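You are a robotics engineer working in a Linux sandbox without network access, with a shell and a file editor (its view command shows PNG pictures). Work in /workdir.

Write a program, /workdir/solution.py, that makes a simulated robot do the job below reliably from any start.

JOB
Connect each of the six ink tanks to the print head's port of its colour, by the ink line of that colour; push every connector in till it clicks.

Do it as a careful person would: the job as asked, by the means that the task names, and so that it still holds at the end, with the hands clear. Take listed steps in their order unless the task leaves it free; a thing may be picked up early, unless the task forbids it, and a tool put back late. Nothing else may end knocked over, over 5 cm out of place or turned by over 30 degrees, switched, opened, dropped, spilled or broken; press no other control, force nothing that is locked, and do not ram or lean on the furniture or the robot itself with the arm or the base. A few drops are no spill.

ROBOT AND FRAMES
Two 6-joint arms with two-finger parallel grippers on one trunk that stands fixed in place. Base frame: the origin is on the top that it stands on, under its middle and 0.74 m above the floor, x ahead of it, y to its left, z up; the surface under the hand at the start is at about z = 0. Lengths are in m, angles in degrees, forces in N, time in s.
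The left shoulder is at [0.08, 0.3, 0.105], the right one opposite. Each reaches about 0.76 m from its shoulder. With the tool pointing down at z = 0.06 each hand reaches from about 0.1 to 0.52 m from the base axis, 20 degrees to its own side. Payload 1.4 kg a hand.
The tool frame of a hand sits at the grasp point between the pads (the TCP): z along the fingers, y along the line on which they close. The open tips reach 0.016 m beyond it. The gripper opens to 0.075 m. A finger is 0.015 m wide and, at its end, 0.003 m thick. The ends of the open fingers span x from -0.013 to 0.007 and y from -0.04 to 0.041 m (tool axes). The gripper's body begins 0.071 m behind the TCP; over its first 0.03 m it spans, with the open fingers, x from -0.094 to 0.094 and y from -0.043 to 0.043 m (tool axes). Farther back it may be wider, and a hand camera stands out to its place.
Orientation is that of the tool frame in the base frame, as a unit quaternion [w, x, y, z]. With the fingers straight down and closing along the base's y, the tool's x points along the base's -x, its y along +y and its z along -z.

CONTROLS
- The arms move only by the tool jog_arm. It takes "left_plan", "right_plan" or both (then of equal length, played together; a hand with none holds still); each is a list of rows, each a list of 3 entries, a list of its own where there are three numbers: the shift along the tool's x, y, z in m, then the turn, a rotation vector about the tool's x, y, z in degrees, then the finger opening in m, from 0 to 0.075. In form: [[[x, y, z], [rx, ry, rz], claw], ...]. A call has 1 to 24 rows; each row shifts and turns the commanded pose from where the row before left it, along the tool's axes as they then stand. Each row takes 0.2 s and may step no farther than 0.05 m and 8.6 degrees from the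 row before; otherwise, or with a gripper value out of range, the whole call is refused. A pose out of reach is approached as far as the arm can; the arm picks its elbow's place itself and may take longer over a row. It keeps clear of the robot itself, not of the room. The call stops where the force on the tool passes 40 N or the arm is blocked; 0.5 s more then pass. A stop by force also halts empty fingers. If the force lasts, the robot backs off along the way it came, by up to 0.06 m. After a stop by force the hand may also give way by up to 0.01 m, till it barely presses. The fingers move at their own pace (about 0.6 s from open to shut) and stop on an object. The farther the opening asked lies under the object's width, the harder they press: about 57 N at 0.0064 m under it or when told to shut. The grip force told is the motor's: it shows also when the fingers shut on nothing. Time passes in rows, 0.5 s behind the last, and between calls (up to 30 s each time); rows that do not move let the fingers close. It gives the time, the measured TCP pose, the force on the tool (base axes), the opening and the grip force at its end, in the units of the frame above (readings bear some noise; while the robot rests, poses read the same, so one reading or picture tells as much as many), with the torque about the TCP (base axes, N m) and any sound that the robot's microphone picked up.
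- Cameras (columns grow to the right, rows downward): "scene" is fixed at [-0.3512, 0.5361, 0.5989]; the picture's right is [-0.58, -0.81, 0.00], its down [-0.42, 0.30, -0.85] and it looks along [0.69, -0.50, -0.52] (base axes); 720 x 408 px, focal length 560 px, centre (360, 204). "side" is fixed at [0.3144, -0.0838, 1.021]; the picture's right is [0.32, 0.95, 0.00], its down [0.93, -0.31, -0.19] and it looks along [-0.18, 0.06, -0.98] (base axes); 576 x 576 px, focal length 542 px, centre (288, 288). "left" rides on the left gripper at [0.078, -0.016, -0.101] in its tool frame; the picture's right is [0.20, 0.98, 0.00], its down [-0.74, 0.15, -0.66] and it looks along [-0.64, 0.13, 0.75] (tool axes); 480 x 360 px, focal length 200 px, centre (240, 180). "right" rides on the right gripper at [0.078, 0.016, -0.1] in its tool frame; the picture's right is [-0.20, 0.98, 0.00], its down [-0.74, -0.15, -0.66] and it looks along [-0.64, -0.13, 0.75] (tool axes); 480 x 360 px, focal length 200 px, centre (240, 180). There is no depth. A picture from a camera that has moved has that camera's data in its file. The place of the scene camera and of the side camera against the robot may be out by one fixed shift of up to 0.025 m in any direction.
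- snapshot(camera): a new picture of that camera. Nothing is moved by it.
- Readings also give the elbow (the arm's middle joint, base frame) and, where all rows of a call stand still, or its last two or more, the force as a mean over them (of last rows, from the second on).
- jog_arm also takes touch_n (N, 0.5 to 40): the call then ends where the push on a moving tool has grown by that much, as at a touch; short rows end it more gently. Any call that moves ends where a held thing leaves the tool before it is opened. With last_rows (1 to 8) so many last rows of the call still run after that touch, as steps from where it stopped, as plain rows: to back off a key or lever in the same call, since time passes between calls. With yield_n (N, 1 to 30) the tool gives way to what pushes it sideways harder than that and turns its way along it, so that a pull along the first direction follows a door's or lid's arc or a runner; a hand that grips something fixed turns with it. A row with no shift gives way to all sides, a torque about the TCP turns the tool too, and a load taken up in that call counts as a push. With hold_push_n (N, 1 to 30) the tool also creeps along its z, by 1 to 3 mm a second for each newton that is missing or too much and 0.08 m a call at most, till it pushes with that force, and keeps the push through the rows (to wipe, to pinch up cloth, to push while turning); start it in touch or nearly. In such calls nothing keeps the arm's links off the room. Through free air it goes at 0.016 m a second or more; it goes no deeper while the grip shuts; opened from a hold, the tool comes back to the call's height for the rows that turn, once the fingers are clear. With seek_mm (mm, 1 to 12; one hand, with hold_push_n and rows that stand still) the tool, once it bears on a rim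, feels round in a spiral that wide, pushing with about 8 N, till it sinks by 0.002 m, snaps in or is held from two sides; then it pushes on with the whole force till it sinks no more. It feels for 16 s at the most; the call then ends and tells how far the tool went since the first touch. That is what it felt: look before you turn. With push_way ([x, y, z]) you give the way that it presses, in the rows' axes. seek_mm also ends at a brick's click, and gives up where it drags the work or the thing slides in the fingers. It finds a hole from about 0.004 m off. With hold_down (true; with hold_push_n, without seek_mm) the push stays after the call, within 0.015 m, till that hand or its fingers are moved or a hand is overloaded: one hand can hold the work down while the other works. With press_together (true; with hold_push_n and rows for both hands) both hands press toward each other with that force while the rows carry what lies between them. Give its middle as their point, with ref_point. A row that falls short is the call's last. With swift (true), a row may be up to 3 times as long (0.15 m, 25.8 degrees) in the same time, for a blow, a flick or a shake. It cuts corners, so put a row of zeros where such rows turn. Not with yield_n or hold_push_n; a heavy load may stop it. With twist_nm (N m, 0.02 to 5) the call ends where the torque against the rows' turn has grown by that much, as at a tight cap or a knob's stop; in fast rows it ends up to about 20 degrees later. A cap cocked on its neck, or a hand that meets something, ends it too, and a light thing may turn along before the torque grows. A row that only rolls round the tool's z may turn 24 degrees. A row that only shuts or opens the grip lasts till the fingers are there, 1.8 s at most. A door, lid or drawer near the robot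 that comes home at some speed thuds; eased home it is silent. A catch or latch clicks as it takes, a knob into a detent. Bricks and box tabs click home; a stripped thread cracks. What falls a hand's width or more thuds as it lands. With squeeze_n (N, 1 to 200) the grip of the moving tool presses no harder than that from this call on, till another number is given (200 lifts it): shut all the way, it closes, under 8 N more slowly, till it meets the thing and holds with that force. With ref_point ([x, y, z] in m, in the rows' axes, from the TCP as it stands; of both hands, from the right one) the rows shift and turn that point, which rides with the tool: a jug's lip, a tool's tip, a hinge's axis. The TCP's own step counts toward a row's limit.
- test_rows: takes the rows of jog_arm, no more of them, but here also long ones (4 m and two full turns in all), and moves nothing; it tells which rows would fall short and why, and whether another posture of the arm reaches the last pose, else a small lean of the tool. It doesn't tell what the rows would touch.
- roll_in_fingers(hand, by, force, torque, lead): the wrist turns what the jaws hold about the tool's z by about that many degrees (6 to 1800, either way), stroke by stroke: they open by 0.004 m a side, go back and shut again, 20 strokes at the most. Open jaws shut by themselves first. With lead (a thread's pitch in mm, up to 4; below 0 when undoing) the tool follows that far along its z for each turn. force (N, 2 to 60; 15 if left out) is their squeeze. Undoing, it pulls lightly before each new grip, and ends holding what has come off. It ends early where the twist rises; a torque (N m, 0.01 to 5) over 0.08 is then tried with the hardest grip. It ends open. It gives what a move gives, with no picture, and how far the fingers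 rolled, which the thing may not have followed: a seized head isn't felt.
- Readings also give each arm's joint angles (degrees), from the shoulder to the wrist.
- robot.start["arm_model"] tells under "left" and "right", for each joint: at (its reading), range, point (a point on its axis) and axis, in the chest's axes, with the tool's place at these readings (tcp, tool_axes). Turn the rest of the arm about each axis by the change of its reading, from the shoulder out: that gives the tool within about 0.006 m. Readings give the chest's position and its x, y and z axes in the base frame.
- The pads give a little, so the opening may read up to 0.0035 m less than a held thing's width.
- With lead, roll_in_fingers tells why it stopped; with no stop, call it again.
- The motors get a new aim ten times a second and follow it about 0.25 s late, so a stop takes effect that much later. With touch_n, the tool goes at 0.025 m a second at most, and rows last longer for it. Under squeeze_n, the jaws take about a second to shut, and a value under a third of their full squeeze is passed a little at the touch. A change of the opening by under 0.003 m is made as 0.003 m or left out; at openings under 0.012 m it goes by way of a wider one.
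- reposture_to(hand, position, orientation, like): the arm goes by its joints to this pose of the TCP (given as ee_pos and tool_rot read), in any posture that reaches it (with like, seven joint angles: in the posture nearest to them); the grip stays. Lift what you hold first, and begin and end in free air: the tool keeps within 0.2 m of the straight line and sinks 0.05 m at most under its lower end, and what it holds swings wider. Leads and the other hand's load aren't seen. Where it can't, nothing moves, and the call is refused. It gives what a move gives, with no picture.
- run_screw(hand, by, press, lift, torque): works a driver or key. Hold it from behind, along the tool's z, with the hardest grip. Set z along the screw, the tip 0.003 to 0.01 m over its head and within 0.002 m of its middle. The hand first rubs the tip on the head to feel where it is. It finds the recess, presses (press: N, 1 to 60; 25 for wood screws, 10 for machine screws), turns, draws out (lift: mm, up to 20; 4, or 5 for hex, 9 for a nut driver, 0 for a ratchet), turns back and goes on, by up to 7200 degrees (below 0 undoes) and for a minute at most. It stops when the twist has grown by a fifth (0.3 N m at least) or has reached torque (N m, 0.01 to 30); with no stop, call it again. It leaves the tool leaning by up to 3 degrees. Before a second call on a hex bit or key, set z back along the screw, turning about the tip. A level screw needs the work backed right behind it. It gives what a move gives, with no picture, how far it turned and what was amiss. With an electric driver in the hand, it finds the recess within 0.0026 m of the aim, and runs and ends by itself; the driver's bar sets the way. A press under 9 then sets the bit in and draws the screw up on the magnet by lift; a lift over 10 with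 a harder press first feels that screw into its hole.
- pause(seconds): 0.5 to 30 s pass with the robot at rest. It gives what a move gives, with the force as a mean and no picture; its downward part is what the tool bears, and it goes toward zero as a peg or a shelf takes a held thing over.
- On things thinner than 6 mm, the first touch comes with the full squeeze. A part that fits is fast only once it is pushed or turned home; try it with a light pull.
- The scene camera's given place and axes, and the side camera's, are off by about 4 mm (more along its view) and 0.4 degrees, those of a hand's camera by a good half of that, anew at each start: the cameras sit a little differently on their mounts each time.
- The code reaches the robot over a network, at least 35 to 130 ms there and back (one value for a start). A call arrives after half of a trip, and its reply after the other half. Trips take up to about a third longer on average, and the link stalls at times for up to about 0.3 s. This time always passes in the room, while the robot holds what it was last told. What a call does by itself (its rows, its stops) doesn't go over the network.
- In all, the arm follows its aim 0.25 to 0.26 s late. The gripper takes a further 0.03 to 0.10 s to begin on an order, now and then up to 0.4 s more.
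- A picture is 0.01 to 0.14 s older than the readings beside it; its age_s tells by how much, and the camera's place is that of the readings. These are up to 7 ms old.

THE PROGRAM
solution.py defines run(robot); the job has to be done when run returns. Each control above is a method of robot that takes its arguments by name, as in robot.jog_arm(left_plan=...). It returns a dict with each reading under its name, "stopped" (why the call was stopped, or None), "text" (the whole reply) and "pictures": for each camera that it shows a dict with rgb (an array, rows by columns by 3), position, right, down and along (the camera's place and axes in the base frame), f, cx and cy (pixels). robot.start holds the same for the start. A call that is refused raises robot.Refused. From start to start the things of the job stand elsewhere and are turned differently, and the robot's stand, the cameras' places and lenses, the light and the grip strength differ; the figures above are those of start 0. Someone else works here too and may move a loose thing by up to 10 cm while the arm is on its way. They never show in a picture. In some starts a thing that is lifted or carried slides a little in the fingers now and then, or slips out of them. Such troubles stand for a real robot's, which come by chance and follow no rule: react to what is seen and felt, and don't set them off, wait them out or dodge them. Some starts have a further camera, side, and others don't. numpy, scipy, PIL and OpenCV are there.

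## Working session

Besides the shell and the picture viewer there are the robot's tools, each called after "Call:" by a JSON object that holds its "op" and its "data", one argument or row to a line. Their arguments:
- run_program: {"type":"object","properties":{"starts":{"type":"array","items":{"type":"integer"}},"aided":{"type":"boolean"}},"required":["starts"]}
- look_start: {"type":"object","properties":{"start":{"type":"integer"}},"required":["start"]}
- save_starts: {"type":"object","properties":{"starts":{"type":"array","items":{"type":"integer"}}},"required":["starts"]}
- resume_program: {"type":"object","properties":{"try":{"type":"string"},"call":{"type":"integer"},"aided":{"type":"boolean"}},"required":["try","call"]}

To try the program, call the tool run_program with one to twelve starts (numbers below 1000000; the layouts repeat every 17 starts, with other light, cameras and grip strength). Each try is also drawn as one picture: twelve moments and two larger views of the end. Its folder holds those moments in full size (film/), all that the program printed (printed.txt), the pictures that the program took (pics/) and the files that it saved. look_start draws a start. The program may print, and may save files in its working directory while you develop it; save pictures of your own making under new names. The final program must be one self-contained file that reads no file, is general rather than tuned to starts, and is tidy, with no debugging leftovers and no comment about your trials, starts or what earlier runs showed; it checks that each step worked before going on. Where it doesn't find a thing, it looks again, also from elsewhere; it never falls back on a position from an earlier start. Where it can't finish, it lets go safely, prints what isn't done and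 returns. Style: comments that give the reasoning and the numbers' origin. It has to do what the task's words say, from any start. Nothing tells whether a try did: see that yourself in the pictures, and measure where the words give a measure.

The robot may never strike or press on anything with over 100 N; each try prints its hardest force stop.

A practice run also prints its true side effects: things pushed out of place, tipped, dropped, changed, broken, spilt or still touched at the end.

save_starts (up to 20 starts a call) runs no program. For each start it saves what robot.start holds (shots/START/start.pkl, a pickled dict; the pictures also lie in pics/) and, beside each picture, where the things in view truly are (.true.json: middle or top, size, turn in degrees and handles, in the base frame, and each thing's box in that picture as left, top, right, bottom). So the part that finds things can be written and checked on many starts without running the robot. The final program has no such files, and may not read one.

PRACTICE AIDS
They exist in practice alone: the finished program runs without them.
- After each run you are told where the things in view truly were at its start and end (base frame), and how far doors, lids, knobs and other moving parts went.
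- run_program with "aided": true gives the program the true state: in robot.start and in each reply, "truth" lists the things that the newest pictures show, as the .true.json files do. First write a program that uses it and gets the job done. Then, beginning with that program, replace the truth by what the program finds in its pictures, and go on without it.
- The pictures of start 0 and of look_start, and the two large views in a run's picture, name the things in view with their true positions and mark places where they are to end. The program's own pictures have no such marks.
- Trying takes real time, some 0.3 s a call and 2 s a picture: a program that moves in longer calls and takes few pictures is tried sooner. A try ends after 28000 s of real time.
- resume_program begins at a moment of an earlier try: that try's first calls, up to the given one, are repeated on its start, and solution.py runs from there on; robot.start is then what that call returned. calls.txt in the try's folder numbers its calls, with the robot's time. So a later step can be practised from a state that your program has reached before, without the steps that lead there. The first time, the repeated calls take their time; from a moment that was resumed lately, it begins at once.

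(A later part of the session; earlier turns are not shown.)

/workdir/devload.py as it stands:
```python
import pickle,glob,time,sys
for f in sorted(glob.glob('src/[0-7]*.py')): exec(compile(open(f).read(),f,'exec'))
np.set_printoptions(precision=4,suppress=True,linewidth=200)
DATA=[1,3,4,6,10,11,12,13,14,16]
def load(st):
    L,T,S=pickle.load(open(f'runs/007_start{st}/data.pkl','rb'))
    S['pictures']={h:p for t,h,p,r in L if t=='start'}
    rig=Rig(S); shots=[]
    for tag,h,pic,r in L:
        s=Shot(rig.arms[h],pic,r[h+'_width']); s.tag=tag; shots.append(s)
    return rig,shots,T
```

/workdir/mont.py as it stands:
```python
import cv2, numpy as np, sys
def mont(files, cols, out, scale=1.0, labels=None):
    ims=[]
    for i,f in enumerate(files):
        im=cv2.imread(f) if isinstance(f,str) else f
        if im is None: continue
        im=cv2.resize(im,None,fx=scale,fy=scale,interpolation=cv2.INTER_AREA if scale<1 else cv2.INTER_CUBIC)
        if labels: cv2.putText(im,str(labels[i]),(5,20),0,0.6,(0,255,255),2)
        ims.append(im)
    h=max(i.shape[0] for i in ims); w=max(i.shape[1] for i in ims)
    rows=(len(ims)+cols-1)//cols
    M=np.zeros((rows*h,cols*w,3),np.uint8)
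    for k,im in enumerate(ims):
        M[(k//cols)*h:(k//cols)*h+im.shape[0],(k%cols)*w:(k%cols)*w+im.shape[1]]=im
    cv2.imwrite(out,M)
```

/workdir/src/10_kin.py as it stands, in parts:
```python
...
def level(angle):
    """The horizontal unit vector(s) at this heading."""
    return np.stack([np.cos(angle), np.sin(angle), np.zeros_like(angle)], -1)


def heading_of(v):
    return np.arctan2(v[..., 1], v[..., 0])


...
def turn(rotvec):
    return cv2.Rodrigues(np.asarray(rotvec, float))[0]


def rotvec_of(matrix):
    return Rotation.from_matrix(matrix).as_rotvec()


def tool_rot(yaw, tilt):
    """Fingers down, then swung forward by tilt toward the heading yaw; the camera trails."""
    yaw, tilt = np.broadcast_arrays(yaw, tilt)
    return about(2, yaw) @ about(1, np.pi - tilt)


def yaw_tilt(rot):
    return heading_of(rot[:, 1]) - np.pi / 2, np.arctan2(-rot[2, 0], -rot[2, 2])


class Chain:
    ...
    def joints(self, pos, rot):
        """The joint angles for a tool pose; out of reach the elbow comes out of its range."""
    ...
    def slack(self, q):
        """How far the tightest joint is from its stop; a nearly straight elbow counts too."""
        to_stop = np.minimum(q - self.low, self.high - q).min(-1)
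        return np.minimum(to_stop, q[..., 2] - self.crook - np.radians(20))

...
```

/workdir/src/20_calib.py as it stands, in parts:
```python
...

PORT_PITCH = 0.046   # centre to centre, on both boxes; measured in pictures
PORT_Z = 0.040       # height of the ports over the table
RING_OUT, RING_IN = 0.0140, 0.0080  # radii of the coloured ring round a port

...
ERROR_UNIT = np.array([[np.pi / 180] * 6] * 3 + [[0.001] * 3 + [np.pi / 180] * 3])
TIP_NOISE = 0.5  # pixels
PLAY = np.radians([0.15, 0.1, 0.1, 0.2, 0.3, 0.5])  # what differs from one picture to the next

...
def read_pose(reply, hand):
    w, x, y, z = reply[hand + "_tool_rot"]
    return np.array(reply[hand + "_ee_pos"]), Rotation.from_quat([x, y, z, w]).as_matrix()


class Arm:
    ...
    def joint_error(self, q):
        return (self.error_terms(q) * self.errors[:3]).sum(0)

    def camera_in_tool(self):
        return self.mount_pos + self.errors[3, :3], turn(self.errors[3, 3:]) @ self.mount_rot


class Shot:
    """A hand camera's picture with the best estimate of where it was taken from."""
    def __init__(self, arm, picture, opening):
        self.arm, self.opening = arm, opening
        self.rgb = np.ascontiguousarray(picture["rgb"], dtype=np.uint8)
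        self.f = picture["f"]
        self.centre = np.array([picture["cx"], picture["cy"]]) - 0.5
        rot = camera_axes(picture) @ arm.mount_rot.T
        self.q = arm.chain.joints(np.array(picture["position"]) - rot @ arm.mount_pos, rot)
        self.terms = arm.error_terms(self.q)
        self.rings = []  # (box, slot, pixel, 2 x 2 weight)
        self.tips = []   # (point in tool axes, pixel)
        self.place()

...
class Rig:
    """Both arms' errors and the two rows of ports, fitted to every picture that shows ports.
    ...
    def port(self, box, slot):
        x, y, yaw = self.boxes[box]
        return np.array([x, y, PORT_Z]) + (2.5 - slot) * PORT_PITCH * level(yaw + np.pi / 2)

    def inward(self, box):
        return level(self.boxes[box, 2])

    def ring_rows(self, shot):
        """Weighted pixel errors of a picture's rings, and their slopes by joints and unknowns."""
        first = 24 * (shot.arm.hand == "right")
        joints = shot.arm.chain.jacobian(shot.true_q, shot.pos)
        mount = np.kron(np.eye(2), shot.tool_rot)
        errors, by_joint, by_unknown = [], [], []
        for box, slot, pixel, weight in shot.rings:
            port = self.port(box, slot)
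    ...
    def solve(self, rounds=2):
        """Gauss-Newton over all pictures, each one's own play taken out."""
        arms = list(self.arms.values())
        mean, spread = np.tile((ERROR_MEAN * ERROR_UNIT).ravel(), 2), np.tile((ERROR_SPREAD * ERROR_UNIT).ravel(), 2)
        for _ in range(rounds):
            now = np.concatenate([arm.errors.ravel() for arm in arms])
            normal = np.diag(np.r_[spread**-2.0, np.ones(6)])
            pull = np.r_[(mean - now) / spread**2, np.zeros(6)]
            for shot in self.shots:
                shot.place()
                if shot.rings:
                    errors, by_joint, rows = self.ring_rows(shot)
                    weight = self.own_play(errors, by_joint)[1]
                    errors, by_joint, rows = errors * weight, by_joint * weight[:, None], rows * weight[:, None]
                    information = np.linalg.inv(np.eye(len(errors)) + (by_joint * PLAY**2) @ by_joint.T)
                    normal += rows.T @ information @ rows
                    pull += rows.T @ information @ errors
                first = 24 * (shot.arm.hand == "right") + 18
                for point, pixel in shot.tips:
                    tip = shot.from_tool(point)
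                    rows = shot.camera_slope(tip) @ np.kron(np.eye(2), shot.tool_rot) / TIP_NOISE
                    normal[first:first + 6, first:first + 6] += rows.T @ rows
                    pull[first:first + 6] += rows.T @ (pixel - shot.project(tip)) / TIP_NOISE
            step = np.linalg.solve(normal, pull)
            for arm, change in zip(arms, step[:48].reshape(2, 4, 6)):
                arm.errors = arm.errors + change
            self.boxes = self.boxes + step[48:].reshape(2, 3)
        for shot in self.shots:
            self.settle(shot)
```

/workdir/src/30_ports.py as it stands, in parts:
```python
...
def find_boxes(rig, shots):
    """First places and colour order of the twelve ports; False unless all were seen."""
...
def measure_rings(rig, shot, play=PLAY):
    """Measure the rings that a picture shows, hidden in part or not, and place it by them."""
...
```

View /workdir/viz/a.png

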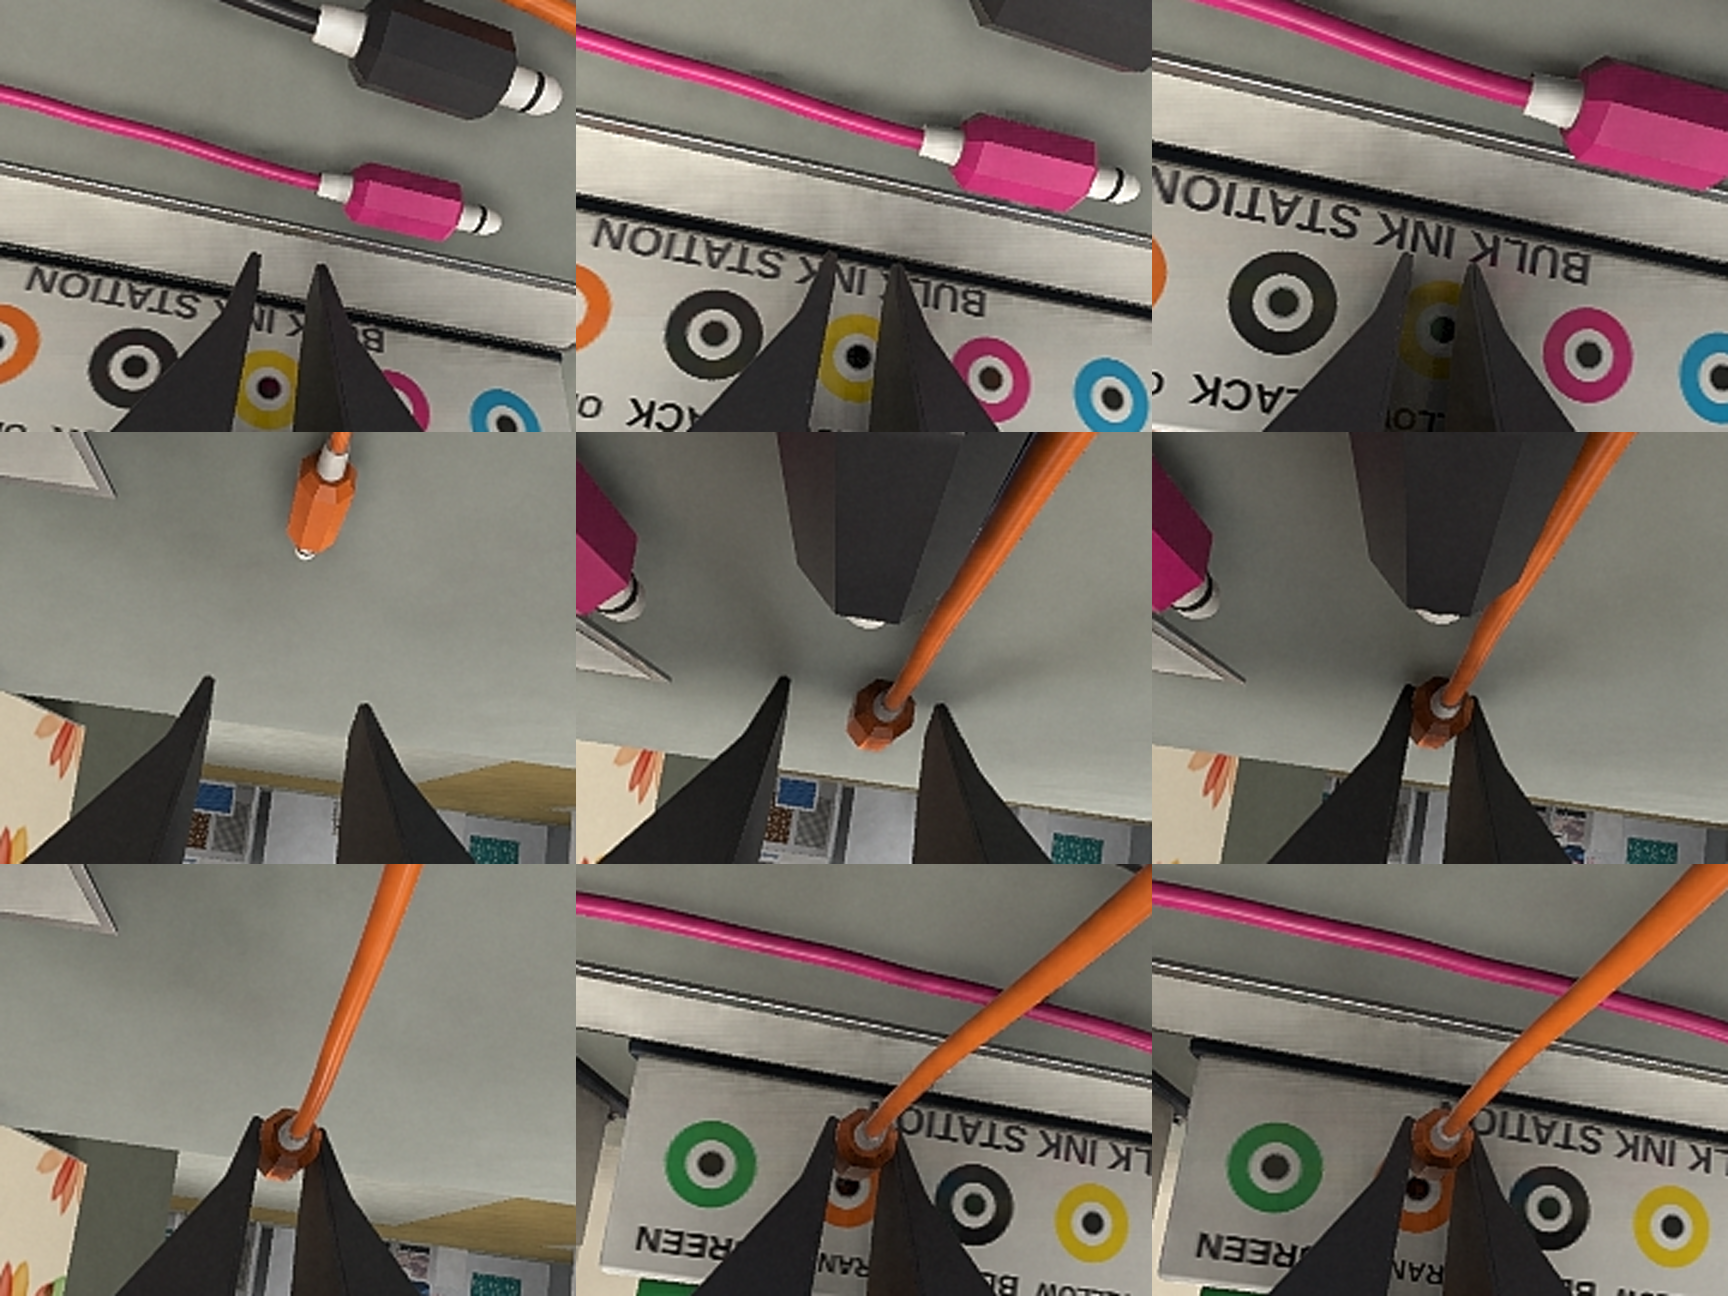

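```bash
cd /workdir
python3 - <<'E'
exec(open('/workdir/devload.py').read())
rig,shots,T=load(1)
for a in rig.arms.values():
    c=a.chain; print(c.base,c.shoulder,c.upper,c.fore,c.palm,c.tcp,np.degrees(c.low),np.degrees(c.high),np.degrees(c.crook),a.mount_pos)
L,T,S=pickle.load(open(f'runs/007_start1/data.pkl','rb'))
print(L[3][3]['left_tool_rot'],L[3][3]['left_ee_pos'],{k:v for k,v in L[3][2].items() if k!='rgb'})
print(S.keys())
from mont import mont
ims=[]
for st in range(0,17,1):
    import glob
    f=f'shots/{st}/pics/000_side.png'
    im=cv2.imread(f)
    if im is not None: ims.append(cv2.resize(im,(400,400)))
mont(ims[:12],4,'viz/a.png',1)
E
```

```text
[0.0602 0.3001 0.    ] [0.02  0.    0.105] 0.2640559221074203 0.2522325117822839 0.07397933645586105 [ 0.044  -0.      0.1663] [-148.  -88.    2.  -88.  -88. -118.] [148. 118. 175.  88.  88. 118.] 13.753220199183566 [ 0.0779 -0.0163 -0.1005]
[ 0.0602 -0.2999  0.    ] [0.02  0.    0.105] 0.2640212491448369 0.2522622841409313 0.07400223668334992 [ 0.044  -0.      0.1663] [-148.  -88.    2.  -88.  -88. -118.] [148. 118. 175.  88.  88. 118.] 13.757064692018716 [ 0.0777  0.0162 -0.1005]
[0.068, -0.004, 0.998, 0.0] [0.2912, 0.3604, 0.1582] {'position': array([0.2   , 0.3433, 0.2472]), 'right': array([-0.2109,  0.977 , -0.0305]), 'down': array([0.6407, 0.1618, 0.7505]), 'along': array([ 0.7383,  0.1387, -0.6601]), 'f': 200.1, 'cx': 240.0, 'cy': 180.0, 'age_s': 0.025}
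dict_keys(['stopped', 'text', 'time_s', 'left_ee_pos', 'left_tool_rot', 'left_ft_force', 'left_wrist_torque', 'left_width', 'left_finger_force', 'left_joint angles', 'left_elbow', 'right_ee_pos', 'right_tool_rot', 'right_ft_force', 'right_wrist_torque', 'right_width', 'right_finger_force', 'right_joint angles', 'right_elbow', 'chest position', 'chest axes', 'truth', 'arm_model'])
```

View /workdir/viz/a.png

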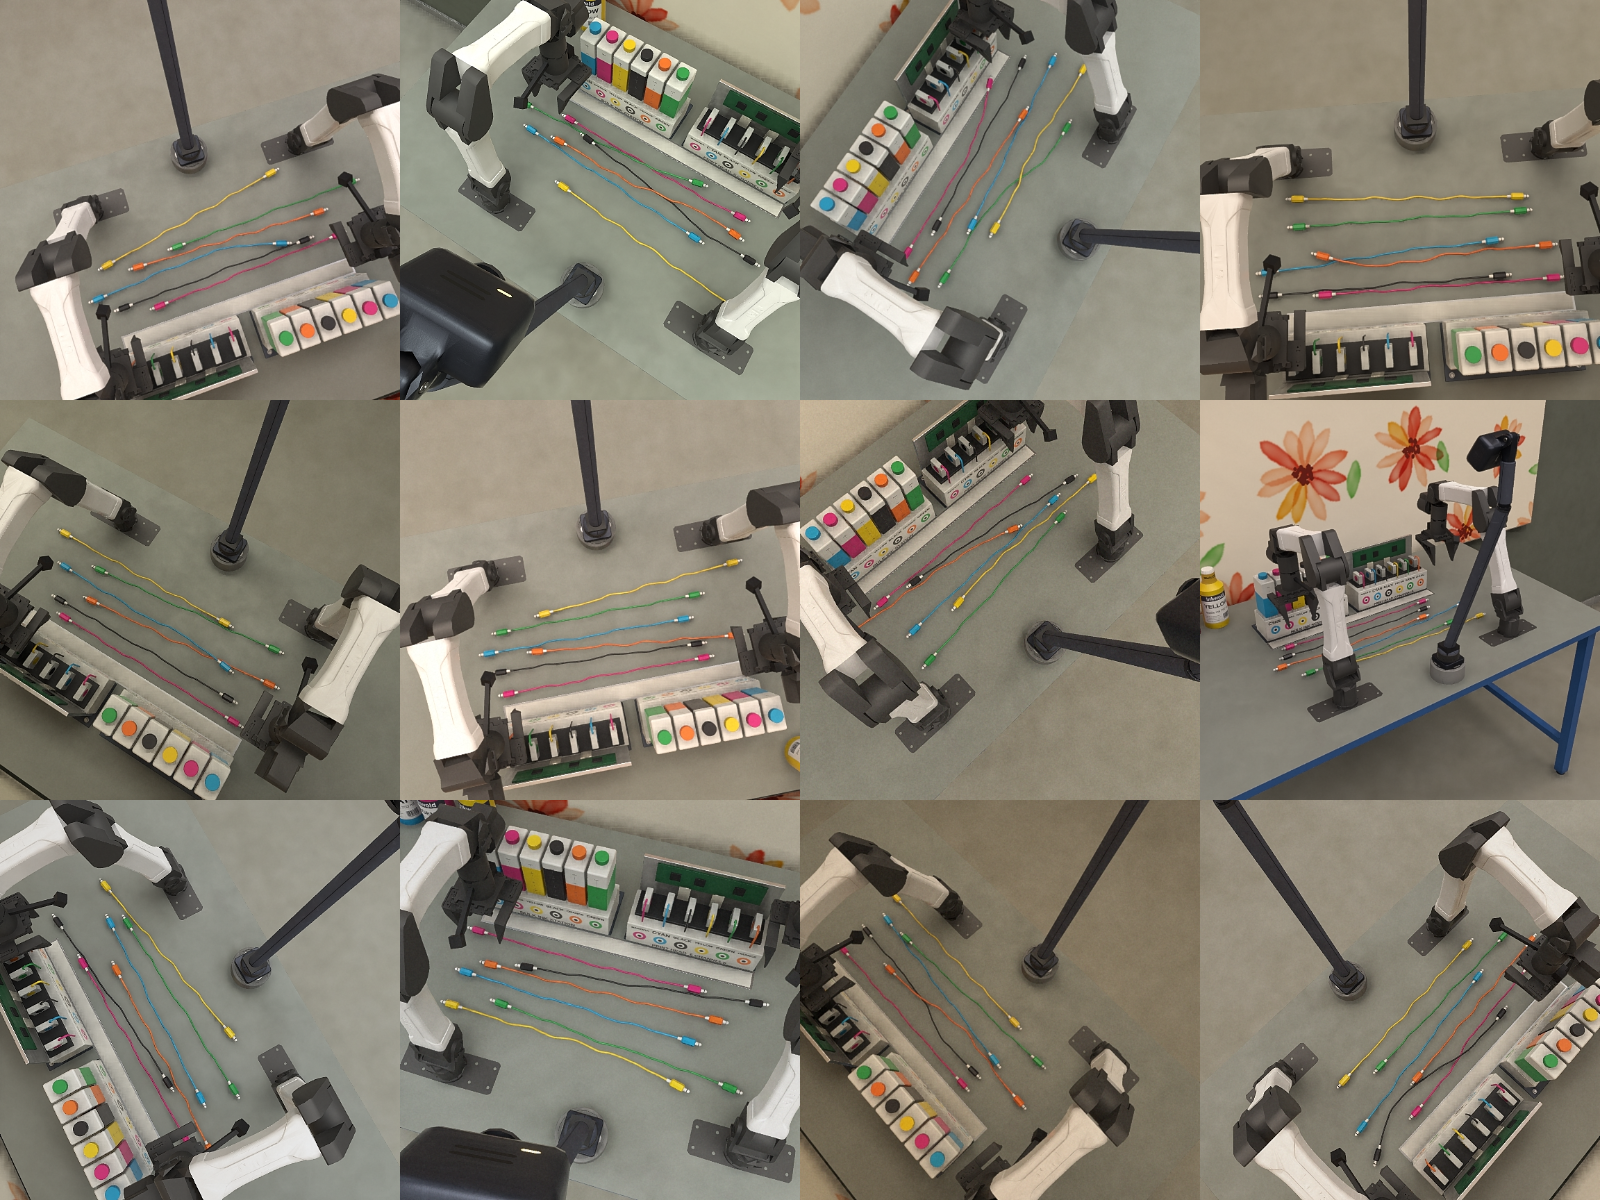

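```bash
cd /workdir && python3 - <<'E'
p='src/20_calib.py'; s=open(p).read()
a=s.index("                first = 24 * (shot.arm.hand == \"right\") + 18"); b=s.index("            step = np.linalg.solve(normal, pull)")
s=s[:a]+s[b:]
s=s.replace("TIP_NOISE = 0.5  # pixels\n","").replace("        self.tips = []   # (point in tool axes, pixel)\n","")
s=s.replace('''    def camera_in_tool(self):''','''    def true_joints(self, read_q):
        return read_q + self.joint_error(read_q)

    def read_joints(self, true_q):
        """What the motors must read for the arm to truly stand at these angles."""
        return true_q - self.joint_error(true_q - self.joint_error(true_q))

    def camera_in_tool(self):''')
s=s.replace('''    def inward(self, box):
        return level(self.boxes[box, 2])
''','''    def inward(self, box):
        return level(self.boxes[box, 2])

    def before_fronts(self, points):
        """How far points lie on the robot's side of the boxes' fronts."""
        if self.boxes is None:
            return NEAREST_FRONT - points[..., 0]
        gaps = [(np.r_[self.boxes[box, :2], 0.0] - points) @ self.inward(box) for box in (0, 1)]
        return np.where(points[..., 1] > self.boxes[:, 1].mean(), *gaps)
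''')
s=s.replace("RING_OUT, RING_IN =","NEAREST_FRONT = 0.41  # x of the boxes' fronts, to be safe until they are measured\nRING_OUT, RING_IN =")
open(p,'w').write(s)
E
cat > src/50_motion.py <<'E'
# --------------------------------------------------------------------------- moving a hand

# Balls that cover a hand, in tool axes: x, y, z, radius. The fingers' come in mirrored pairs
# and move outward with the opening.
FINGER_BALLS = np.array([[-0.003, 0.001, 0.008, 0.008], [-0.012, 0.004, -0.020, 0.016], [-0.048, 0.012, -0.046, 0.014],
                         [-0.086, 0.016, -0.068, 0.015], [-0.005, 0.014, -0.062, 0.018]])
BODY_BALLS = np.array([[-0.044, 0.0, -0.108, 0.052], [-0.044, 0.0, -0.166, 0.045], [0.025, 0.0, -0.110, 0.015]])
CAMERA_RADIUS, LINK_RADIUS, POST_RADIUS = 0.02, 0.042, 0.05
BOX_TOP = 0.21  # over the tanks and the bottles
JOINT_MARGIN = np.radians(3)


class Hand:
    """Moves one arm. Poses here are true ones; the reading errors are put in and taken out."""

    def __init__(self, cell, name):
        self.cell, self.name, self.side = cell, name, SIDE[name]
        self.arm = cell.rig.arms[name]
        self.chain = self.arm.chain
        self.opening = cell.reply[name + "_width"]

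    def reading(self, key):
        return self.cell.reply[f"{self.name}_{key}"]

    def read_q(self):
        return self.chain.joints(*read_pose(self.cell.reply, self.name))

    def q(self):
        return self.arm.true_joints(self.read_q())

    def pose(self):
        return self.chain.pose(self.q())

    def look(self):
        picture = self.cell.robot.snapshot(camera=self.name)["pictures"][self.name]
        return Shot(self.arm, picture, self.reading("width"))

    # ---- room

    def balls(self, q, opening):
        """Centres and radii of the balls round the hand (first) and round the two long links."""
        points, _, pos, rot = self.chain.links(q)
        fingers = FINGER_BALLS + [0, opening / 2, 0, 0]
        local = np.vstack([fingers, fingers * [1, -1, 1, 1], BODY_BALLS, np.r_[self.arm.mount_pos, CAMERA_RADIUS]])
        hand = pos[..., None, :] + local[:, :3] @ np.swapaxes(rot, -1, -2)
        share = np.linspace(0, 1, 5)[:, None]
        links = [points[..., i:i + 1, :] * (1 - share) + points[..., i + 1:i + 2, :] * share for i in (2, 1)]
        return np.concatenate([hand] + links, -2), np.r_[local[:, 3], np.full(10, LINK_RADIUS)]

    def room(self, q, opening, floor=True):
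        """The least gap to the boxes, the robot and (with floor) whatever lies on the table."""
        centres, radii = self.balls(q, opening)
        ahead = self.cell.rig.before_fronts(centres)
        gaps = np.maximum(ahead, centres[..., 2] - BOX_TOP)
        gaps = np.minimum(gaps, np.hypot(centres[..., 0], centres[..., 1]) - POST_RADIUS)
        if floor:  # loose connectors are 0.015 m high, plugged ones and their hoses 0.048 m
            gaps = np.minimum(gaps, centres[..., 2] - np.where(ahead < 0.09, 0.045, 0.015))
        other = self.cell.other(self)
        others, other_radii = other.balls(other.q(), other.opening)
        apart = np.linalg.norm(centres[..., None, :] - others, axis=-1) - other_radii
        gaps = np.minimum(gaps, apart.min(-1) - 0.01) - radii
        hand, own = centres[..., :-10, :], centres[..., -5:, :].copy()
        own = np.concatenate([own, np.broadcast_to(self.chain.base + 0.035 * UP, own[..., :1, :].shape)], -2)
        apart = np.linalg.norm(hand[..., None, :] - own[..., None, :, :], axis=-1).min(-1)
        return np.minimum(gaps.min(-1), (apart - POST_RADIUS - radii[:-10]).min(-1))

    def can_stand(self, pos, rot, opening, gap=0.005, floor=True):
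        q = self.chain.joints(pos, rot)
        return (self.chain.slack(q) > JOINT_MARGIN) & (self.room(q, opening, floor) > gap)

    # ---- motion

    def jog(self, rows, **options):
        """Send rows, a call's worth at a time; returns why it stopped, or None."""
        for first in range(0, len(rows), 24):
            self.cell.reply = self.cell.robot.jog_arm(**{self.name + "_plan": rows[first:first + 24]}, **options)
            if self.cell.reply["stopped"]:
                break
        return self.cell.reply["stopped"]

    def rows(self, poses, step=0.04):
        """Rows that lead the command through these poses, counted from the first of them."""
        rows = []
        for (pos, rot), (next_pos, next_rot) in zip(poses, poses[1:]):
            swing = rotvec_of(rot.T @ next_rot)
            count = int(np.ceil(max(np.linalg.norm(next_pos - pos) / step, np.degrees(np.linalg.norm(swing)) / 8, 1)))
            for i in range(count):
                shift = (rot @ turn(swing * i / count)).T @ (next_pos - pos) / count
                rows.append([shift.tolist(), np.degrees(swing / count).tolist(), float(self.opening)])
        return rows

    def follow(self, true_qs, step=0.04, **options):
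        poses = [self.chain.pose(self.arm.read_joints(q)) for q in true_qs]
        return self.jog(self.rows([read_pose(self.cell.reply, self.name)] + poses, step), **options)

    def line(self, pos, rot, step=0.03, **options):
        """Straight to a pose close by; the caller knows that the way is free."""
        return self.follow([self.chain.joints(pos, rot)], step, **options)

    def miss(self, pos, rot):
        """How far the hand is from a pose; a degree counts as half a millimetre."""
        at, turned = self.pose()
        return np.linalg.norm(at - pos) + np.degrees(np.linalg.norm(rotvec_of(turned.T @ rot))) * 0.0005

    def settle(self, pos, rot, within=0.0015, tries=3):
        """Friction leaves the arm a millimetre or two short; ask for the rest again."""
        for _ in range(tries):
            if self.miss(pos, rot) < within or self.line(pos, rot):
                break

    def grip(self, opening, **options):
        self.opening = opening
        self.jog([[[0, 0, 0], [0, 0, 0], float(opening)]], **options)

    def route(self, goal, allowed=None):
        """Joint angles along a free way to the goal: direct, or by one or two turning points."""
        start = self.q()
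        opening = max(self.opening, self.reading("width"))
        least = min(0.012, self.room(start, opening) - 0.002, self.room(goal, opening) - 0.002)

        def leg(a, b):
            qs = np.linspace(a, b, int(np.abs(b - a).max() / np.radians(4)) + 2)
            free = (self.room(qs, opening) > least).all()
            return list(qs[1:]) if free and (allowed is None or allowed(self.chain.pose(qs)[0]).all()) else None

        def backed_off(q):
            pos, rot = self.chain.pose(q)
            qs = self.chain.joints(pos + [[-0.02, 0, 0.02], [-0.05, 0, 0.03], [0, 0, 0.06], [-0.08, 0, 0.08]], rot)
            return [[q] for q in qs[self.chain.slack(qs) > 0]]

        middle = (start + goal) / 2
        tucked = [[np.r_[middle[0], np.radians([lean, 105 - lean, 60]), middle[4:]]] for lean in (0, -25)]
        ways = [a + b for a in [[]] + backed_off(start) for b in [[]] + backed_off(goal)]
        ways += [a + via + b for via in tucked for a in [[]] + backed_off(start) for b in [[]] + backed_off(goal)]
        ways = [[start] + way + [goal] for way in ways]
        for way in sorted(ways, key=lambda way: np.abs(np.diff(way, axis=0)).max(1).sum() + 0.1 * len(way)):
            path = []
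            for a, b in zip(way, way[1:]):
                part = leg(a, b)
                if part is None:
                    break
                path += part
            else:
                return path
        return None

    def travel(self, pos, rot, allowed=None, step=0.04):
        """Go to a pose in free air; False where there is no way or the arm was stopped."""
        goal = self.chain.joints(pos, rot)
        path = self.route(goal, allowed) if self.chain.slack(goal) > 0 else None
        if path is None or self.follow(path, step):
            return False
        self.settle(pos, rot, 0.004, 1)
        return self.miss(pos, rot) < 0.015


class Cell:
    """The robot with its two hands and what it knows of the ports."""

    def __init__(self, robot):
        self.robot, self.reply = robot, robot.start
        self.rig = Rig(robot.start)
        self.hands = {name: Hand(self, name) for name in SIDE}

    def other(self, hand):
        return self.hands["right" if hand.name == "left" else "left"]
E
cat > dev.py <<'E'
# ---- dev helpers
import pickle, time
np.set_printoptions(precision=4,suppress=True,linewidth=220)
LOGF=None; SHOTS=[]
def log(*a):
    global LOGF
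    if LOGF is None: LOGF=open('dev.txt','w')
    print(*a,file=LOGF,flush=True)
D=np.radians
def keep(shot,tag,**extra):
    SHOTS.append(dict(tag=tag,hand=shot.arm.hand,rgb=shot.rgb,f=shot.f,centre=shot.centre,q=shot.q,opening=shot.opening,pos=shot.pos,rot=shot.rot,tool_pos=shot.tool_pos,tool_rot=shot.tool_rot,**extra))
def save_shots(cell):
    pickle.dump(dict(shots=SHOTS,start=cell.robot.start,errors={h:a.errors for h,a in cell.rig.arms.items()},boxes=cell.rig.boxes,colours=cell.rig.colours),open('shots.pkl','wb'))
def extras(r): return {k:v for k,v in r.items() if not k.startswith(('left_','right_','chest','text','pictures','stopped','time_s','truth')) and 'joints allow' not in k}
def conns(truth): return [t for t in truth if 'connector' in t['name']]
def park(hand): return hand.travel(np.array([0.22,hand.side*0.48,0.17]),tool_rot(hand.side*D(30),D(15)))
def survey(cell):
    shots=[]
    for hand in cell.hands.values():
        hand.opening=0.0
        p,R=hand.pose(); hand.line(np.array([0.27,hand.side*0.3,0.15]),tool_rot(0,D(15)))
    for hand in cell.hands.values():
        for x,y,z,yaw,tilt in [(0.29,0.36,0.16,0,8),(0.30,0.34,0.10,-55,35),(0.32,0.2,0.08,0,42),(0.30,0.0,0.10,0,42),(0.27,0.08,0.10,55,30),(0.29,0.10,0.16,0,8),(0.18,0.10,0.14,0,0),(0.18,0.36,0.14,0,8)]:
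            if hand.travel(np.array([x,hand.side*y,z]),tool_rot(hand.side*D(yaw),D(tilt))):
                shots.append(hand.look())
            else: log('no way',hand.name,x,y,z,yaw,tilt,cell.reply['stopped'])
        park(hand)
    ok=find_boxes(cell.rig,shots); log('boxes',ok,cell.rig.boxes,cell.rig.colours)
    for s in shots: keep(s,'survey')
    return shots
E
cat > e5.py <<'E'
def truth_of(cell,colour,near,cam='side'):
    T=[t for t in conns(cell.reply.get('truth',[])) if t['name'].startswith(colour)]
    return min(T,key=lambda t:np.linalg.norm(np.array(t['centre'])-near)) if T else None
def run(robot):
    cell=Cell(robot); rig=cell.rig
    try: body(cell)
    finally: save_shots(cell)
def body(cell):
    robot=cell.robot; rig=cell.rig; survey(cell)
    T=conns(robot.start['truth']); TILT=D(43); best=None
    for t in T:
        o=[u for u in T if u['name']==t['name'] and u is not t]
        if not o or t['name'].startswith('black'): continue
        c=np.array(t['centre']); sg=int(np.sign(c[1]-o[0]['centre'][1])); hand=cell.hands['left' if sg>0 else 'right']
        head=D(t['yaw']+90*sg); R=tool_rot(head,TILT); g=np.r_[c[:2],0.012]-0.008*level(head)
        colour=t['name'].split()[0]; box=0 if sg>0 else 1; port=rig.port(box,rig.colours[box].index(colour))
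        if hand.can_stand(g,R,0.035,floor=False) and hand.can_stand(g+0.05*UP,R,0.035) and hand.can_stand(port-0.06*rig.inward(box),tool_rot(rig.boxes[box,2],TILT),0.014,floor=False):
            cam=g+R@hand.arm.mount_pos
            score=min([np.linalg.norm((np.array(u['centre'])-p)[:2]) for u in T if u is not t for p in (cam,g)])
            if best is None or score>best[0]: best=(score,hand,colour,box,c,head,R,g)
    if best is None: log('none'); return
    _,hand,colour,box,c,head,R,g=best; log(hand.name,colour,c,np.degrees(head))
    def look(tag,fit=True):
        r=robot.snapshot(camera=hand.name); s=Shot(hand.arm,r['pictures'][hand.name],hand.reading('width')); measure_rings(rig,s)
        if fit: rig.shots.append(s); rig.solve(1)
        keep(s,tag,truth=conns(r['truth'])); return s
    hand.opening=0.035; hand.travel(g+0.05*UP,R); hand.settle(g+0.05*UP,R); look('hover')
    hand.line(g+0.012*UP,R); hand.settle(g+0.012*UP,R); look('near')
    hand.line(g-0.012*UP,R,step=0.004,touch_n=5); p,_=hand.pose(); log('touch',p,g)
    hand.line(np.r_[g[:2],p[2]+0.001],R); hand.grip(0); p,Rg=hand.pose(); log('grip',p,hand.reading('width')); look('grip',False)
    t=truth_of(cell,colour,c); log(t); c=np.r_[t['centre'][:2],0.0075]
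    inh=Rg.T@(c-p); ax=Rg.T@level(heading_of(Rg[:,1])-np.pi/2); log('in hand',inh,ax)
    hand.line(g+0.065*UP,R); look('lift')
    slot=rig.colours[box].index(colour)
    def target(dy,dz,gap):
        n=rig.inward(box); R=tool_rot(rig.boxes[box,2],np.arctan2(ax[2],-ax[0]))
        return rig.port(box,slot)+dy*np.cross(UP,n)+dz*UP-gap*n-R@(inh+0.025*ax),R
    p,R=target(0,0.035,0.03); log('travel',hand.travel(p,R,step=0.025)); look('over')
    p,R=target(0,0,0.012); hand.line(p,R); hand.settle(p,R); look('front')
    def state(tag):
        p,R=hand.pose(); n=rig.inward(box); ax_=np.array([n,np.cross(UP,n),UP]); tip=ax_@(p+R@(inh+0.025*ax)-rig.port(box,slot))
        t=truth_of(cell,colour,p)
        tt=(ax_@(np.array(t['centre'])-rig.port(box,slot))*1000+[25,0,0]).round(1) if t else None
        log(tag,'tip',(tip*1000).round(1),'yt',np.degrees(yaw_tilt(R)).round(1),'truth',tt,t and (t['yaw'],t['tilt']),'F',hand.reading('ft_force'),(cell.reply['stopped'] or '')[:40],extras(cell.reply) or '')
        return tip
    def probe(dy,dz):
        p,R=target(dy,dz,0.005); hand.settle(p,R,0.0006,4); state('at %.0f %.0f'%(dy*1e3,dz*1e3))
        a=read_pose(cell.reply,hand.name); n=rig.inward(box)
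        hand.jog(hand.rows([a,(a[0]+0.014*n,a[1])],0.003)); tip=state('   in')
        hand.jog(hand.rows([(a[0]+0.014*n,a[1]),a],0.005)); return tip[0]
    zs=[0.003,0.0015,0,-0.0015,-0.003,-0.0045,-0.006,-0.0075]
    d=np.array([probe(0,dz) for dz in zs]); dz=np.mean(np.array(zs)[d>d.max()-0.001]); look('front2')
    ys=[-0.0045,-0.003,-0.0015,0,0.0015,0.003,0.0045]
    d=np.array([probe(dy,dz) for dy in ys]); dy=np.mean(np.array(ys)[d>d.max()-0.001])
    p,R=target(dy,dz,0.005); hand.settle(p,R,0.0006,4); state('final %.1f %.1f'%(dy*1e3,dz*1e3)); look('aligned')
    a=read_pose(cell.reply,hand.name); n=rig.inward(box); rec=[]
    for k in range(14):
        stop=hand.jog(hand.rows([(a[0]+0.004*k*n,a[1]),(a[0]+0.004*(k+1)*n,a[1])],0.002)); state('push %d'%(4*k+4))
        rec.append((a[0]+0.004*(k+1)*n,a[1],{k_:v for k_,v in cell.reply.items() if k_ not in('pictures','truth')}))
        if stop or extras(cell.reply): log(cell.reply['text'][-600:]); break
    look('pushed',False); pickle.dump((hand.name,a,rec),open('push.pkl','wb'))
    for k in range(16):
        stop=hand.jog(hand.rows([a,(a[0]-0.004*n,a[1])],0.002)); state('pull %d'%(4*k+4))
        if stop: break
    look('pulled',False)
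E
cat > mk.sh <<'E'
#!/bin/bash
cd /workdir; cat src/[0-7]*.py dev.py "$@" > solution.py && python3 -c "import solution" && echo built
E
chmod +x mk.sh; ./mk.sh e5.py
cat > fake.py <<'E'
# kinematic stand-in for the robot: checks code paths without the simulator
import pickle,numpy as np,solution as S
from scipy.spatial.transform import Rotation
class Fake:
    class Refused(Exception): pass
    def __init__(s,st):
        s.start=pickle.load(open(f'shots/{st}/start.pkl','rb')); s.r=dict(s.start); s.P={h:S.read_pose(s.r,h) for h in S.SIDE}; s.n=0
    def jog_arm(s,**k):
        s.n+=1
        for h in S.SIDE:
            rows=k.get(h+'_plan',[]); assert len(rows)<=24
            for d,r,w in rows:
                assert np.linalg.norm(d)<=0.05 and np.linalg.norm(r)<=8.6
                p,R=s.P[h]; s.P[h]=(p+R@d,R@S.turn(np.radians(r))); s.r[h+'_width']=w
            x,y,z,w=Rotation.from_matrix(s.P[h][1]).as_quat(); s.r[h+'_ee_pos']=list(s.P[h][0]); s.r[h+'_tool_rot']=[w,x,y,z]
        s.r=dict(s.r,stopped=None); return s.r
    def snapshot(s,camera): return dict(pictures={camera:s.start['pictures'][camera]},truth=[])
if __name__=='__main__':
    import time; t=time.time(); f=Fake(1); c=S.Cell(f); S.survey(c); print(f.n,time.time()-t,open('dev.txt').read())
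E
python3 fake.py
```

```text
built
22 0.8182237148284912 boxes False None None
```

Call:
{"op": "run_program", "data": {
  "starts": [1,3,4,6,13,16],
  "aided": true
}}

```text
start 1: the program ran to its end; ended at 210 s after 183 calls; force stops 1, the hardest at 46 N; side effects: wk ink green tank end is still touched; picture: runs/008_start1/film.png
truly, at the start (base frame, m): yellow ink line middle [0.164, -0.073, 0.003]; yellow connector middle [0.18, 0.179, 0.008], turned -4.0 degrees; yellow connector middle [0.147, -0.326, 0.008], turned -4.0 degrees; green ink line middle [0.339, 0.146, 0.004]; green connector middle [0.322, 0.398, 0.008], turned 4.0 degrees; green connector middle [0.372, -0.104, 0.008], turned 14.0 degrees; cyan ink line middle [0.255, 0.087, 0.003]; cyan connector middle [0.266, 0.34, 0.008], turned -3.0 degrees; cyan connector middle [0.244, -0.165, 0.008], turned -3.0 degrees; orange ink line middle [0.292, 0.008, 0.004]; orange connector middle [0.279, 0.26, 0.008], turned 3.0 degrees; orange connector middle [0.303, -0.243, 0.008], turned -6.0 degrees; black ink line middle [0.292, -0.051, 0.003]; black connector middle [0.325, 0.2, 0.008], turned -7.0 degrees; black connector middle [0.266, -0.301, 0.008], turned 0.0 degrees; magenta ink line middle [0.347, 0.019, 0.003]
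truly, at the end (base frame, m): yellow ink line middle [0.164, -0.073, 0.003]; yellow connector middle [0.18, 0.179, 0.008], turned -4.0 degrees; yellow connector middle [0.147, -0.326, 0.008], turned -4.0 degrees; green ink line middle [0.33, 0.042, 0.017]; green connector middle [0.365, 0.063, 0.044], turned -94.0 degrees; green connector middle [0.354, -0.137, 0.01], turned 156.0 degrees; cyan ink line middle [0.255, 0.087, 0.003]; cyan connector middle [0.266, 0.34, 0.008], turned -3.0 degrees; cyan connector middle [0.244, -0.165, 0.008], turned -3.0 degrees; orange ink line middle [0.292, 0.008, 0.004]; orange connector middle [0.279, 0.26, 0.008], turned 3.0 degrees; orange connector middle [0.303, -0.243, 0.008], turned -6.0 degrees; black ink line middle [0.291, -0.051, 0.003]; black connector middle [0.325, 0.2, 0.008], turned -9.0 degrees; black connector middle [0.266, -0.302, 0.008], turned 0.0 degrees; magenta ink line middle [0.349, 0.019, 0.003]

start 3: the program ran to its end; ended at 196 s after 174 calls; force stops 0; side effects: wk ink cyan head end is still touched; picture: runs/008_start3/film.png
truly, at the start (base frame, m): yellow ink line middle [0.162, -0.032, 0.003]; yellow connector middle [0.179, 0.221, 0.008], turned -4.0 degrees; yellow connector middle [0.146, -0.284, 0.008], turned -4.0 degrees; green ink line middle [0.211, -0.029, 0.003]; green connector middle [0.213, 0.224, 0.008], turned 0.0 degrees; green connector middle [0.21, -0.282, 0.008], turned 0.0 degrees; cyan ink line middle [0.289, -0.102, 0.003]; cyan connector middle [0.275, 0.151, 0.008], turned 3.0 degrees; cyan connector middle [0.306, -0.354, 0.008], turned 3.0 degrees; orange ink line middle [0.301, 0.017, 0.003]; orange connector middle [0.295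, 0.269, 0.008], turned 0.0 degrees; orange connector middle [0.28, -0.232, 0.008], turned -19.0 degrees; black ink line middle [0.355, -0.095, 0.003]; black connector middle [0.354, 0.158, 0.008], turned 0.0 degrees; black connector middle [0.357, -0.348, 0.008], turned 0.0 degrees; magenta ink line middle [0.366, 0.022, 0.003]
truly, at the end (base frame, m): yellow ink line middle [0.162, -0.032, 0.003]; yellow connector middle [0.179, 0.221, 0.008], turned -4.0 degrees; yellow connector middle [0.146, -0.284, 0.008], turned -4.0 degrees; green ink line middle [0.211, -0.029, 0.003]; green connector middle [0.213, 0.224, 0.008], turned 0.0 degrees; green connector middle [0.21, -0.282, 0.008], turned 0.0 degrees; cyan ink line middle [0.252, -0.005, 0.011]; cyan connector middle [0.273, 0.216, 0.008], turned -18.0 degrees; cyan connector middle [0.391, -0.098, 0.041], turned 91.0 degrees; orange ink line middle [0.249, 0.023, 0.004]; orange connector middle [0.295, 0.269, 0.008], turned -4.0 degrees; orange connector middle [0.262, -0.219, 0.008], turned 24.0 degrees; black ink line middle [0.355, -0.095, 0.003]; black connector middle [0.354, 0.158, 0.008], turned 0.0 degrees; black connector middle [0.357, -0.348, 0.008], turned 0.0 degrees; magenta ink line middle [0.366, 0.022, 0.003]

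start 4: the program ran to its end; ended at 197 s after 166 calls; force stops 1, the hardest at 48 N; side effects: none; picture: runs/008_start4/film.png
truly, at the start (base frame, m): yellow ink line middle [0.176, -0.165, 0.003]; yellow connector middle [0.173, 0.088, 0.008], turned 1.0 degrees; yellow connector middle [0.18, -0.418, 0.008], turned 1.0 degrees; green ink line middle [0.194, -0.022, 0.003]; green connector middle [0.168, 0.23, 0.008], turned 6.0 degrees; green connector middle [0.219, -0.274, 0.008], turned 6.0 degrees; cyan ink line middle [0.26, -0.106, 0.003]; cyan connector middle [0.27, 0.146, 0.008], turned -9.0 degrees; cyan connector middle [0.259, -0.359, 0.008], turned -1.0 degrees; orange ink line middle [0.276, 0.008, 0.003]; orange connector middle [0.251, 0.26, 0.008], turned 6.0 degrees; orange connector middle [0.3, -0.244, 0.008], turned 6.0 degrees; black ink line middle [0.337, -0.064, 0.003]; black connector middle [0.332, 0.189, 0.008], turned 1.0 degrees; black connector middle [0.341, -0.317, 0.008], turned 1.0 degrees; magenta ink line middle [0.373, -0.025, 0.003]
truly, at the end (base frame, m): yellow ink line middle [0.176, -0.165, 0.003]; yellow connector middle [0.173, 0.088, 0.008], turned 1.0 degrees; yellow connector middle [0.18, -0.418, 0.008], turned 1.0 degrees; green ink line middle [0.194, -0.022, 0.003]; green connector middle [0.168, 0.23, 0.008], turned 6.0 degrees; green connector middle [0.219, -0.274, 0.008], turned 6.0 degrees; cyan ink line middle [0.26, -0.106, 0.003]; cyan connector middle [0.27, 0.147, 0.008], turned -10.0 degrees; cyan connector middle [0.259, -0.359, 0.008], turned -1.0 degrees; orange ink line middle [0.276, 0.008, 0.003]; orange connector middle [0.251, 0.26, 0.008], turned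 6.0 degrees; orange connector middle [0.3, -0.244, 0.008], turned 6.0 degrees; black ink line middle [0.337, -0.064, 0.003]; black connector middle [0.332, 0.189, 0.008], turned 1.0 degrees; black connector middle [0.341, -0.317, 0.008], turned 1.0 degrees; magenta ink line middle [0.373, -0.025, 0.003]

start 6: the program ran to its end; ended at 204 s after 175 calls; force stops 1, the hardest at 40 N; side effects: wk ink orange tank end is still touched; picture: runs/008_start6/film.png
truly, at the start (base frame, m): yellow ink line middle [0.236, -0.166, 0.003]; yellow connector middle [0.221, 0.086, 0.008], turned 9.0 degrees; yellow connector middle [0.234, -0.419, 0.008], turned -1.0 degrees; green ink line middle [0.187, -0.02, 0.003]; green connector middle [0.161, 0.232, 0.008], turned 6.0 degrees; green connector middle [0.212, -0.271, 0.008], turned 6.0 degrees; cyan ink line middle [0.254, -0.042, 0.003]; cyan connector middle [0.243, 0.211, 0.008], turned 4.0 degrees; cyan connector middle [0.262, -0.295, 0.008], turned 2.0 degrees; orange ink line middle [0.321, 0.091, 0.003]; orange connector middle [0.346, 0.343, 0.008], turned -5.0 degrees; orange connector middle [0.273, -0.156, 0.008], turned -18.0 degrees; black ink line middle [0.313, -0.122, 0.003]; black connector middle [0.34, 0.129, 0.008], turned -4.0 degrees; black connector middle [0.274, -0.372, 0.008], turned -8.0 degrees; magenta ink line middle [0.355, -0.029, 0.003]
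truly, at the end (base frame, m): yellow ink line middle [0.236, -0.166, 0.003]; yellow connector middle [0.221, 0.086, 0.008], turned 9.0 degrees; yellow connector middle [0.234, -0.419, 0.008], turned -1.0 degrees; green ink line middle [0.187, -0.02, 0.003]; green connector middle [0.161, 0.232, 0.008], turned 6.0 degrees; green connector middle [0.212, -0.271, 0.008], turned 6.0 degrees; cyan ink line middle [0.246, -0.042, 0.003]; cyan connector middle [0.244, 0.209, 0.008], turned -6.0 degrees; cyan connector middle [0.262, -0.295, 0.008], turned 2.0 degrees; orange ink line middle [0.283, 0.009, 0.015]; orange connector middle [0.427, 0.046, 0.041], turned -89.0 degrees; orange connector middle [0.279, -0.196, 0.008], turned 8.0 degrees; black ink line middle [0.313, -0.122, 0.003]; black connector middle [0.34, 0.129, 0.008], turned -4.0 degrees; black connector middle [0.274, -0.372, 0.008], turned -8.0 degrees; magenta ink line middle [0.355, -0.029, 0.003]

start 13: the program ran to its end; ended at 193 s after 169 calls; force stops 1, the hardest at 40 N; side effects: wk ink cyan head end is still touched; picture: runs/008_start13/film.png
truly, at the start (base frame, m): yellow ink line middle [0.173, 0.097, 0.003]; yellow connector middle [0.162, 0.35, 0.008], turned 3.0 degrees; yellow connector middle [0.184, -0.156, 0.008], turned 3.0 degrees; green ink line middle [0.237, 0.074, 0.003]; green connector middle [0.238, 0.327, 0.008], turned 0.0 degrees; green connector middle [0.237, -0.179, 0.008], turned 0.0 degrees; cyan ink line middle [0.309, -0.107, 0.004]; cyan connector middle [0.275, 0.141, 0.008], turned -2.0 degrees; cyan connector middle [0.346, -0.356, 0.008], turned 5.0 degrees; orange ink line middle [0.283, 0.04, 0.003]; orange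 connector middle [0.288, 0.293, 0.008], turned -1.0 degrees; orange connector middle [0.277, -0.213, 0.008], turned -1.0 degrees; black ink line middle [0.308, -0.059, 0.003]; black connector middle [0.326, 0.193, 0.008], turned 0.0 degrees; black connector middle [0.286, -0.311, 0.008], turned -1.0 degrees; magenta ink line middle [0.344, 0.017, 0.003]
truly, at the end (base frame, m): yellow ink line middle [0.173, 0.097, 0.003]; yellow connector middle [0.162, 0.35, 0.008], turned 3.0 degrees; yellow connector middle [0.184, -0.156, 0.008], turned 3.0 degrees; green ink line middle [0.226, 0.075, 0.003]; green connector middle [0.238, 0.327, 0.008], turned 0.0 degrees; green connector middle [0.235, -0.175, 0.008], turned 16.0 degrees; cyan ink line middle [0.26, -0.041, 0.011]; cyan connector middle [0.273, 0.169, 0.008], turned -14.0 degrees; cyan connector middle [0.402, -0.103, 0.058], turned 86.0 degrees; orange ink line middle [0.283, 0.04, 0.003]; orange connector middle [0.288, 0.293, 0.008], turned -1.0 degrees; orange connector middle [0.277, -0.213, 0.008], turned -1.0 degrees; black ink line middle [0.308, -0.059, 0.003]; black connector middle [0.326, 0.193, 0.008], turned 0.0 degrees; black connector middle [0.286, -0.311, 0.008], turned -1.0 degrees; magenta ink line middle [0.344, 0.017, 0.003]

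start 16: the program ran to its end; ended at 196 s after 167 calls; force stops 1, the hardest at 42 N; side effects: wk ink green tank end is still touched; picture: runs/008_start16/film.png
truly, at the start (base frame, m): yellow ink line middle [0.152, 0.142, 0.003]; yellow connector middle [0.163, 0.395, 0.008], turned -2.0 degrees; yellow connector middle [0.142, -0.111, 0.008], turned -2.0 degrees; green ink line middle [0.226, 0.102, 0.003]; green connector middle [0.222, 0.355, 0.008], turned 1.0 degrees; green connector middle [0.231, -0.151, 0.008], turned 1.0 degrees; cyan ink line middle [0.278, 0.16, 0.003]; cyan connector middle [0.291, 0.413, 0.008], turned -3.0 degrees; cyan connector middle [0.264, -0.093, 0.008], turned -3.0 degrees; orange ink line middle [0.294, 0.08, 0.003]; orange connector middle [0.297, 0.333, 0.008], turned -2.0 degrees; orange connector middle [0.288, -0.173, 0.008], turned -4.0 degrees; black ink line middle [0.316, -0.024, 0.003]; black connector middle [0.33, 0.228, 0.008], turned -3.0 degrees; black connector middle [0.301, -0.277, 0.008], turned -4.0 degrees; magenta ink line middle [0.359, 0.086, 0.003]
truly, at the end (base frame, m): yellow ink line middle [0.152, 0.142, 0.003]; yellow connector middle [0.163, 0.395, 0.008], turned -2.0 degrees; yellow connector middle [0.142, -0.111, 0.008], turned -2.0 degrees; green ink line middle [0.204, 0.015, 0.011]; green connector middle [0.364, 0.102, 0.039], turned -90.0 degrees; green connector middle [0.234, -0.189, 0.008], turned 32.0 degrees; cyan ink line middle [0.278, 0.16, 0.003]; cyan connector middle [0.291, 0.413, 0.008], turned -3.0 degrees; cyan connector middle [0.264, -0.093, 0.008], turned -3.0 degrees; orange ink line middle [0.294, 0.08, 0.003]; orange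 connector middle [0.297, 0.333, 0.008], turned -2.0 degrees; orange connector middle [0.288, -0.173, 0.008], turned -4.0 degrees; black ink line middle [0.316, -0.024, 0.003]; black connector middle [0.33, 0.228, 0.008], turned -3.0 degrees; black connector middle [0.301, -0.277, 0.008], turned -4.0 degrees; magenta ink line middle [0.359, 0.086, 0.003]
```

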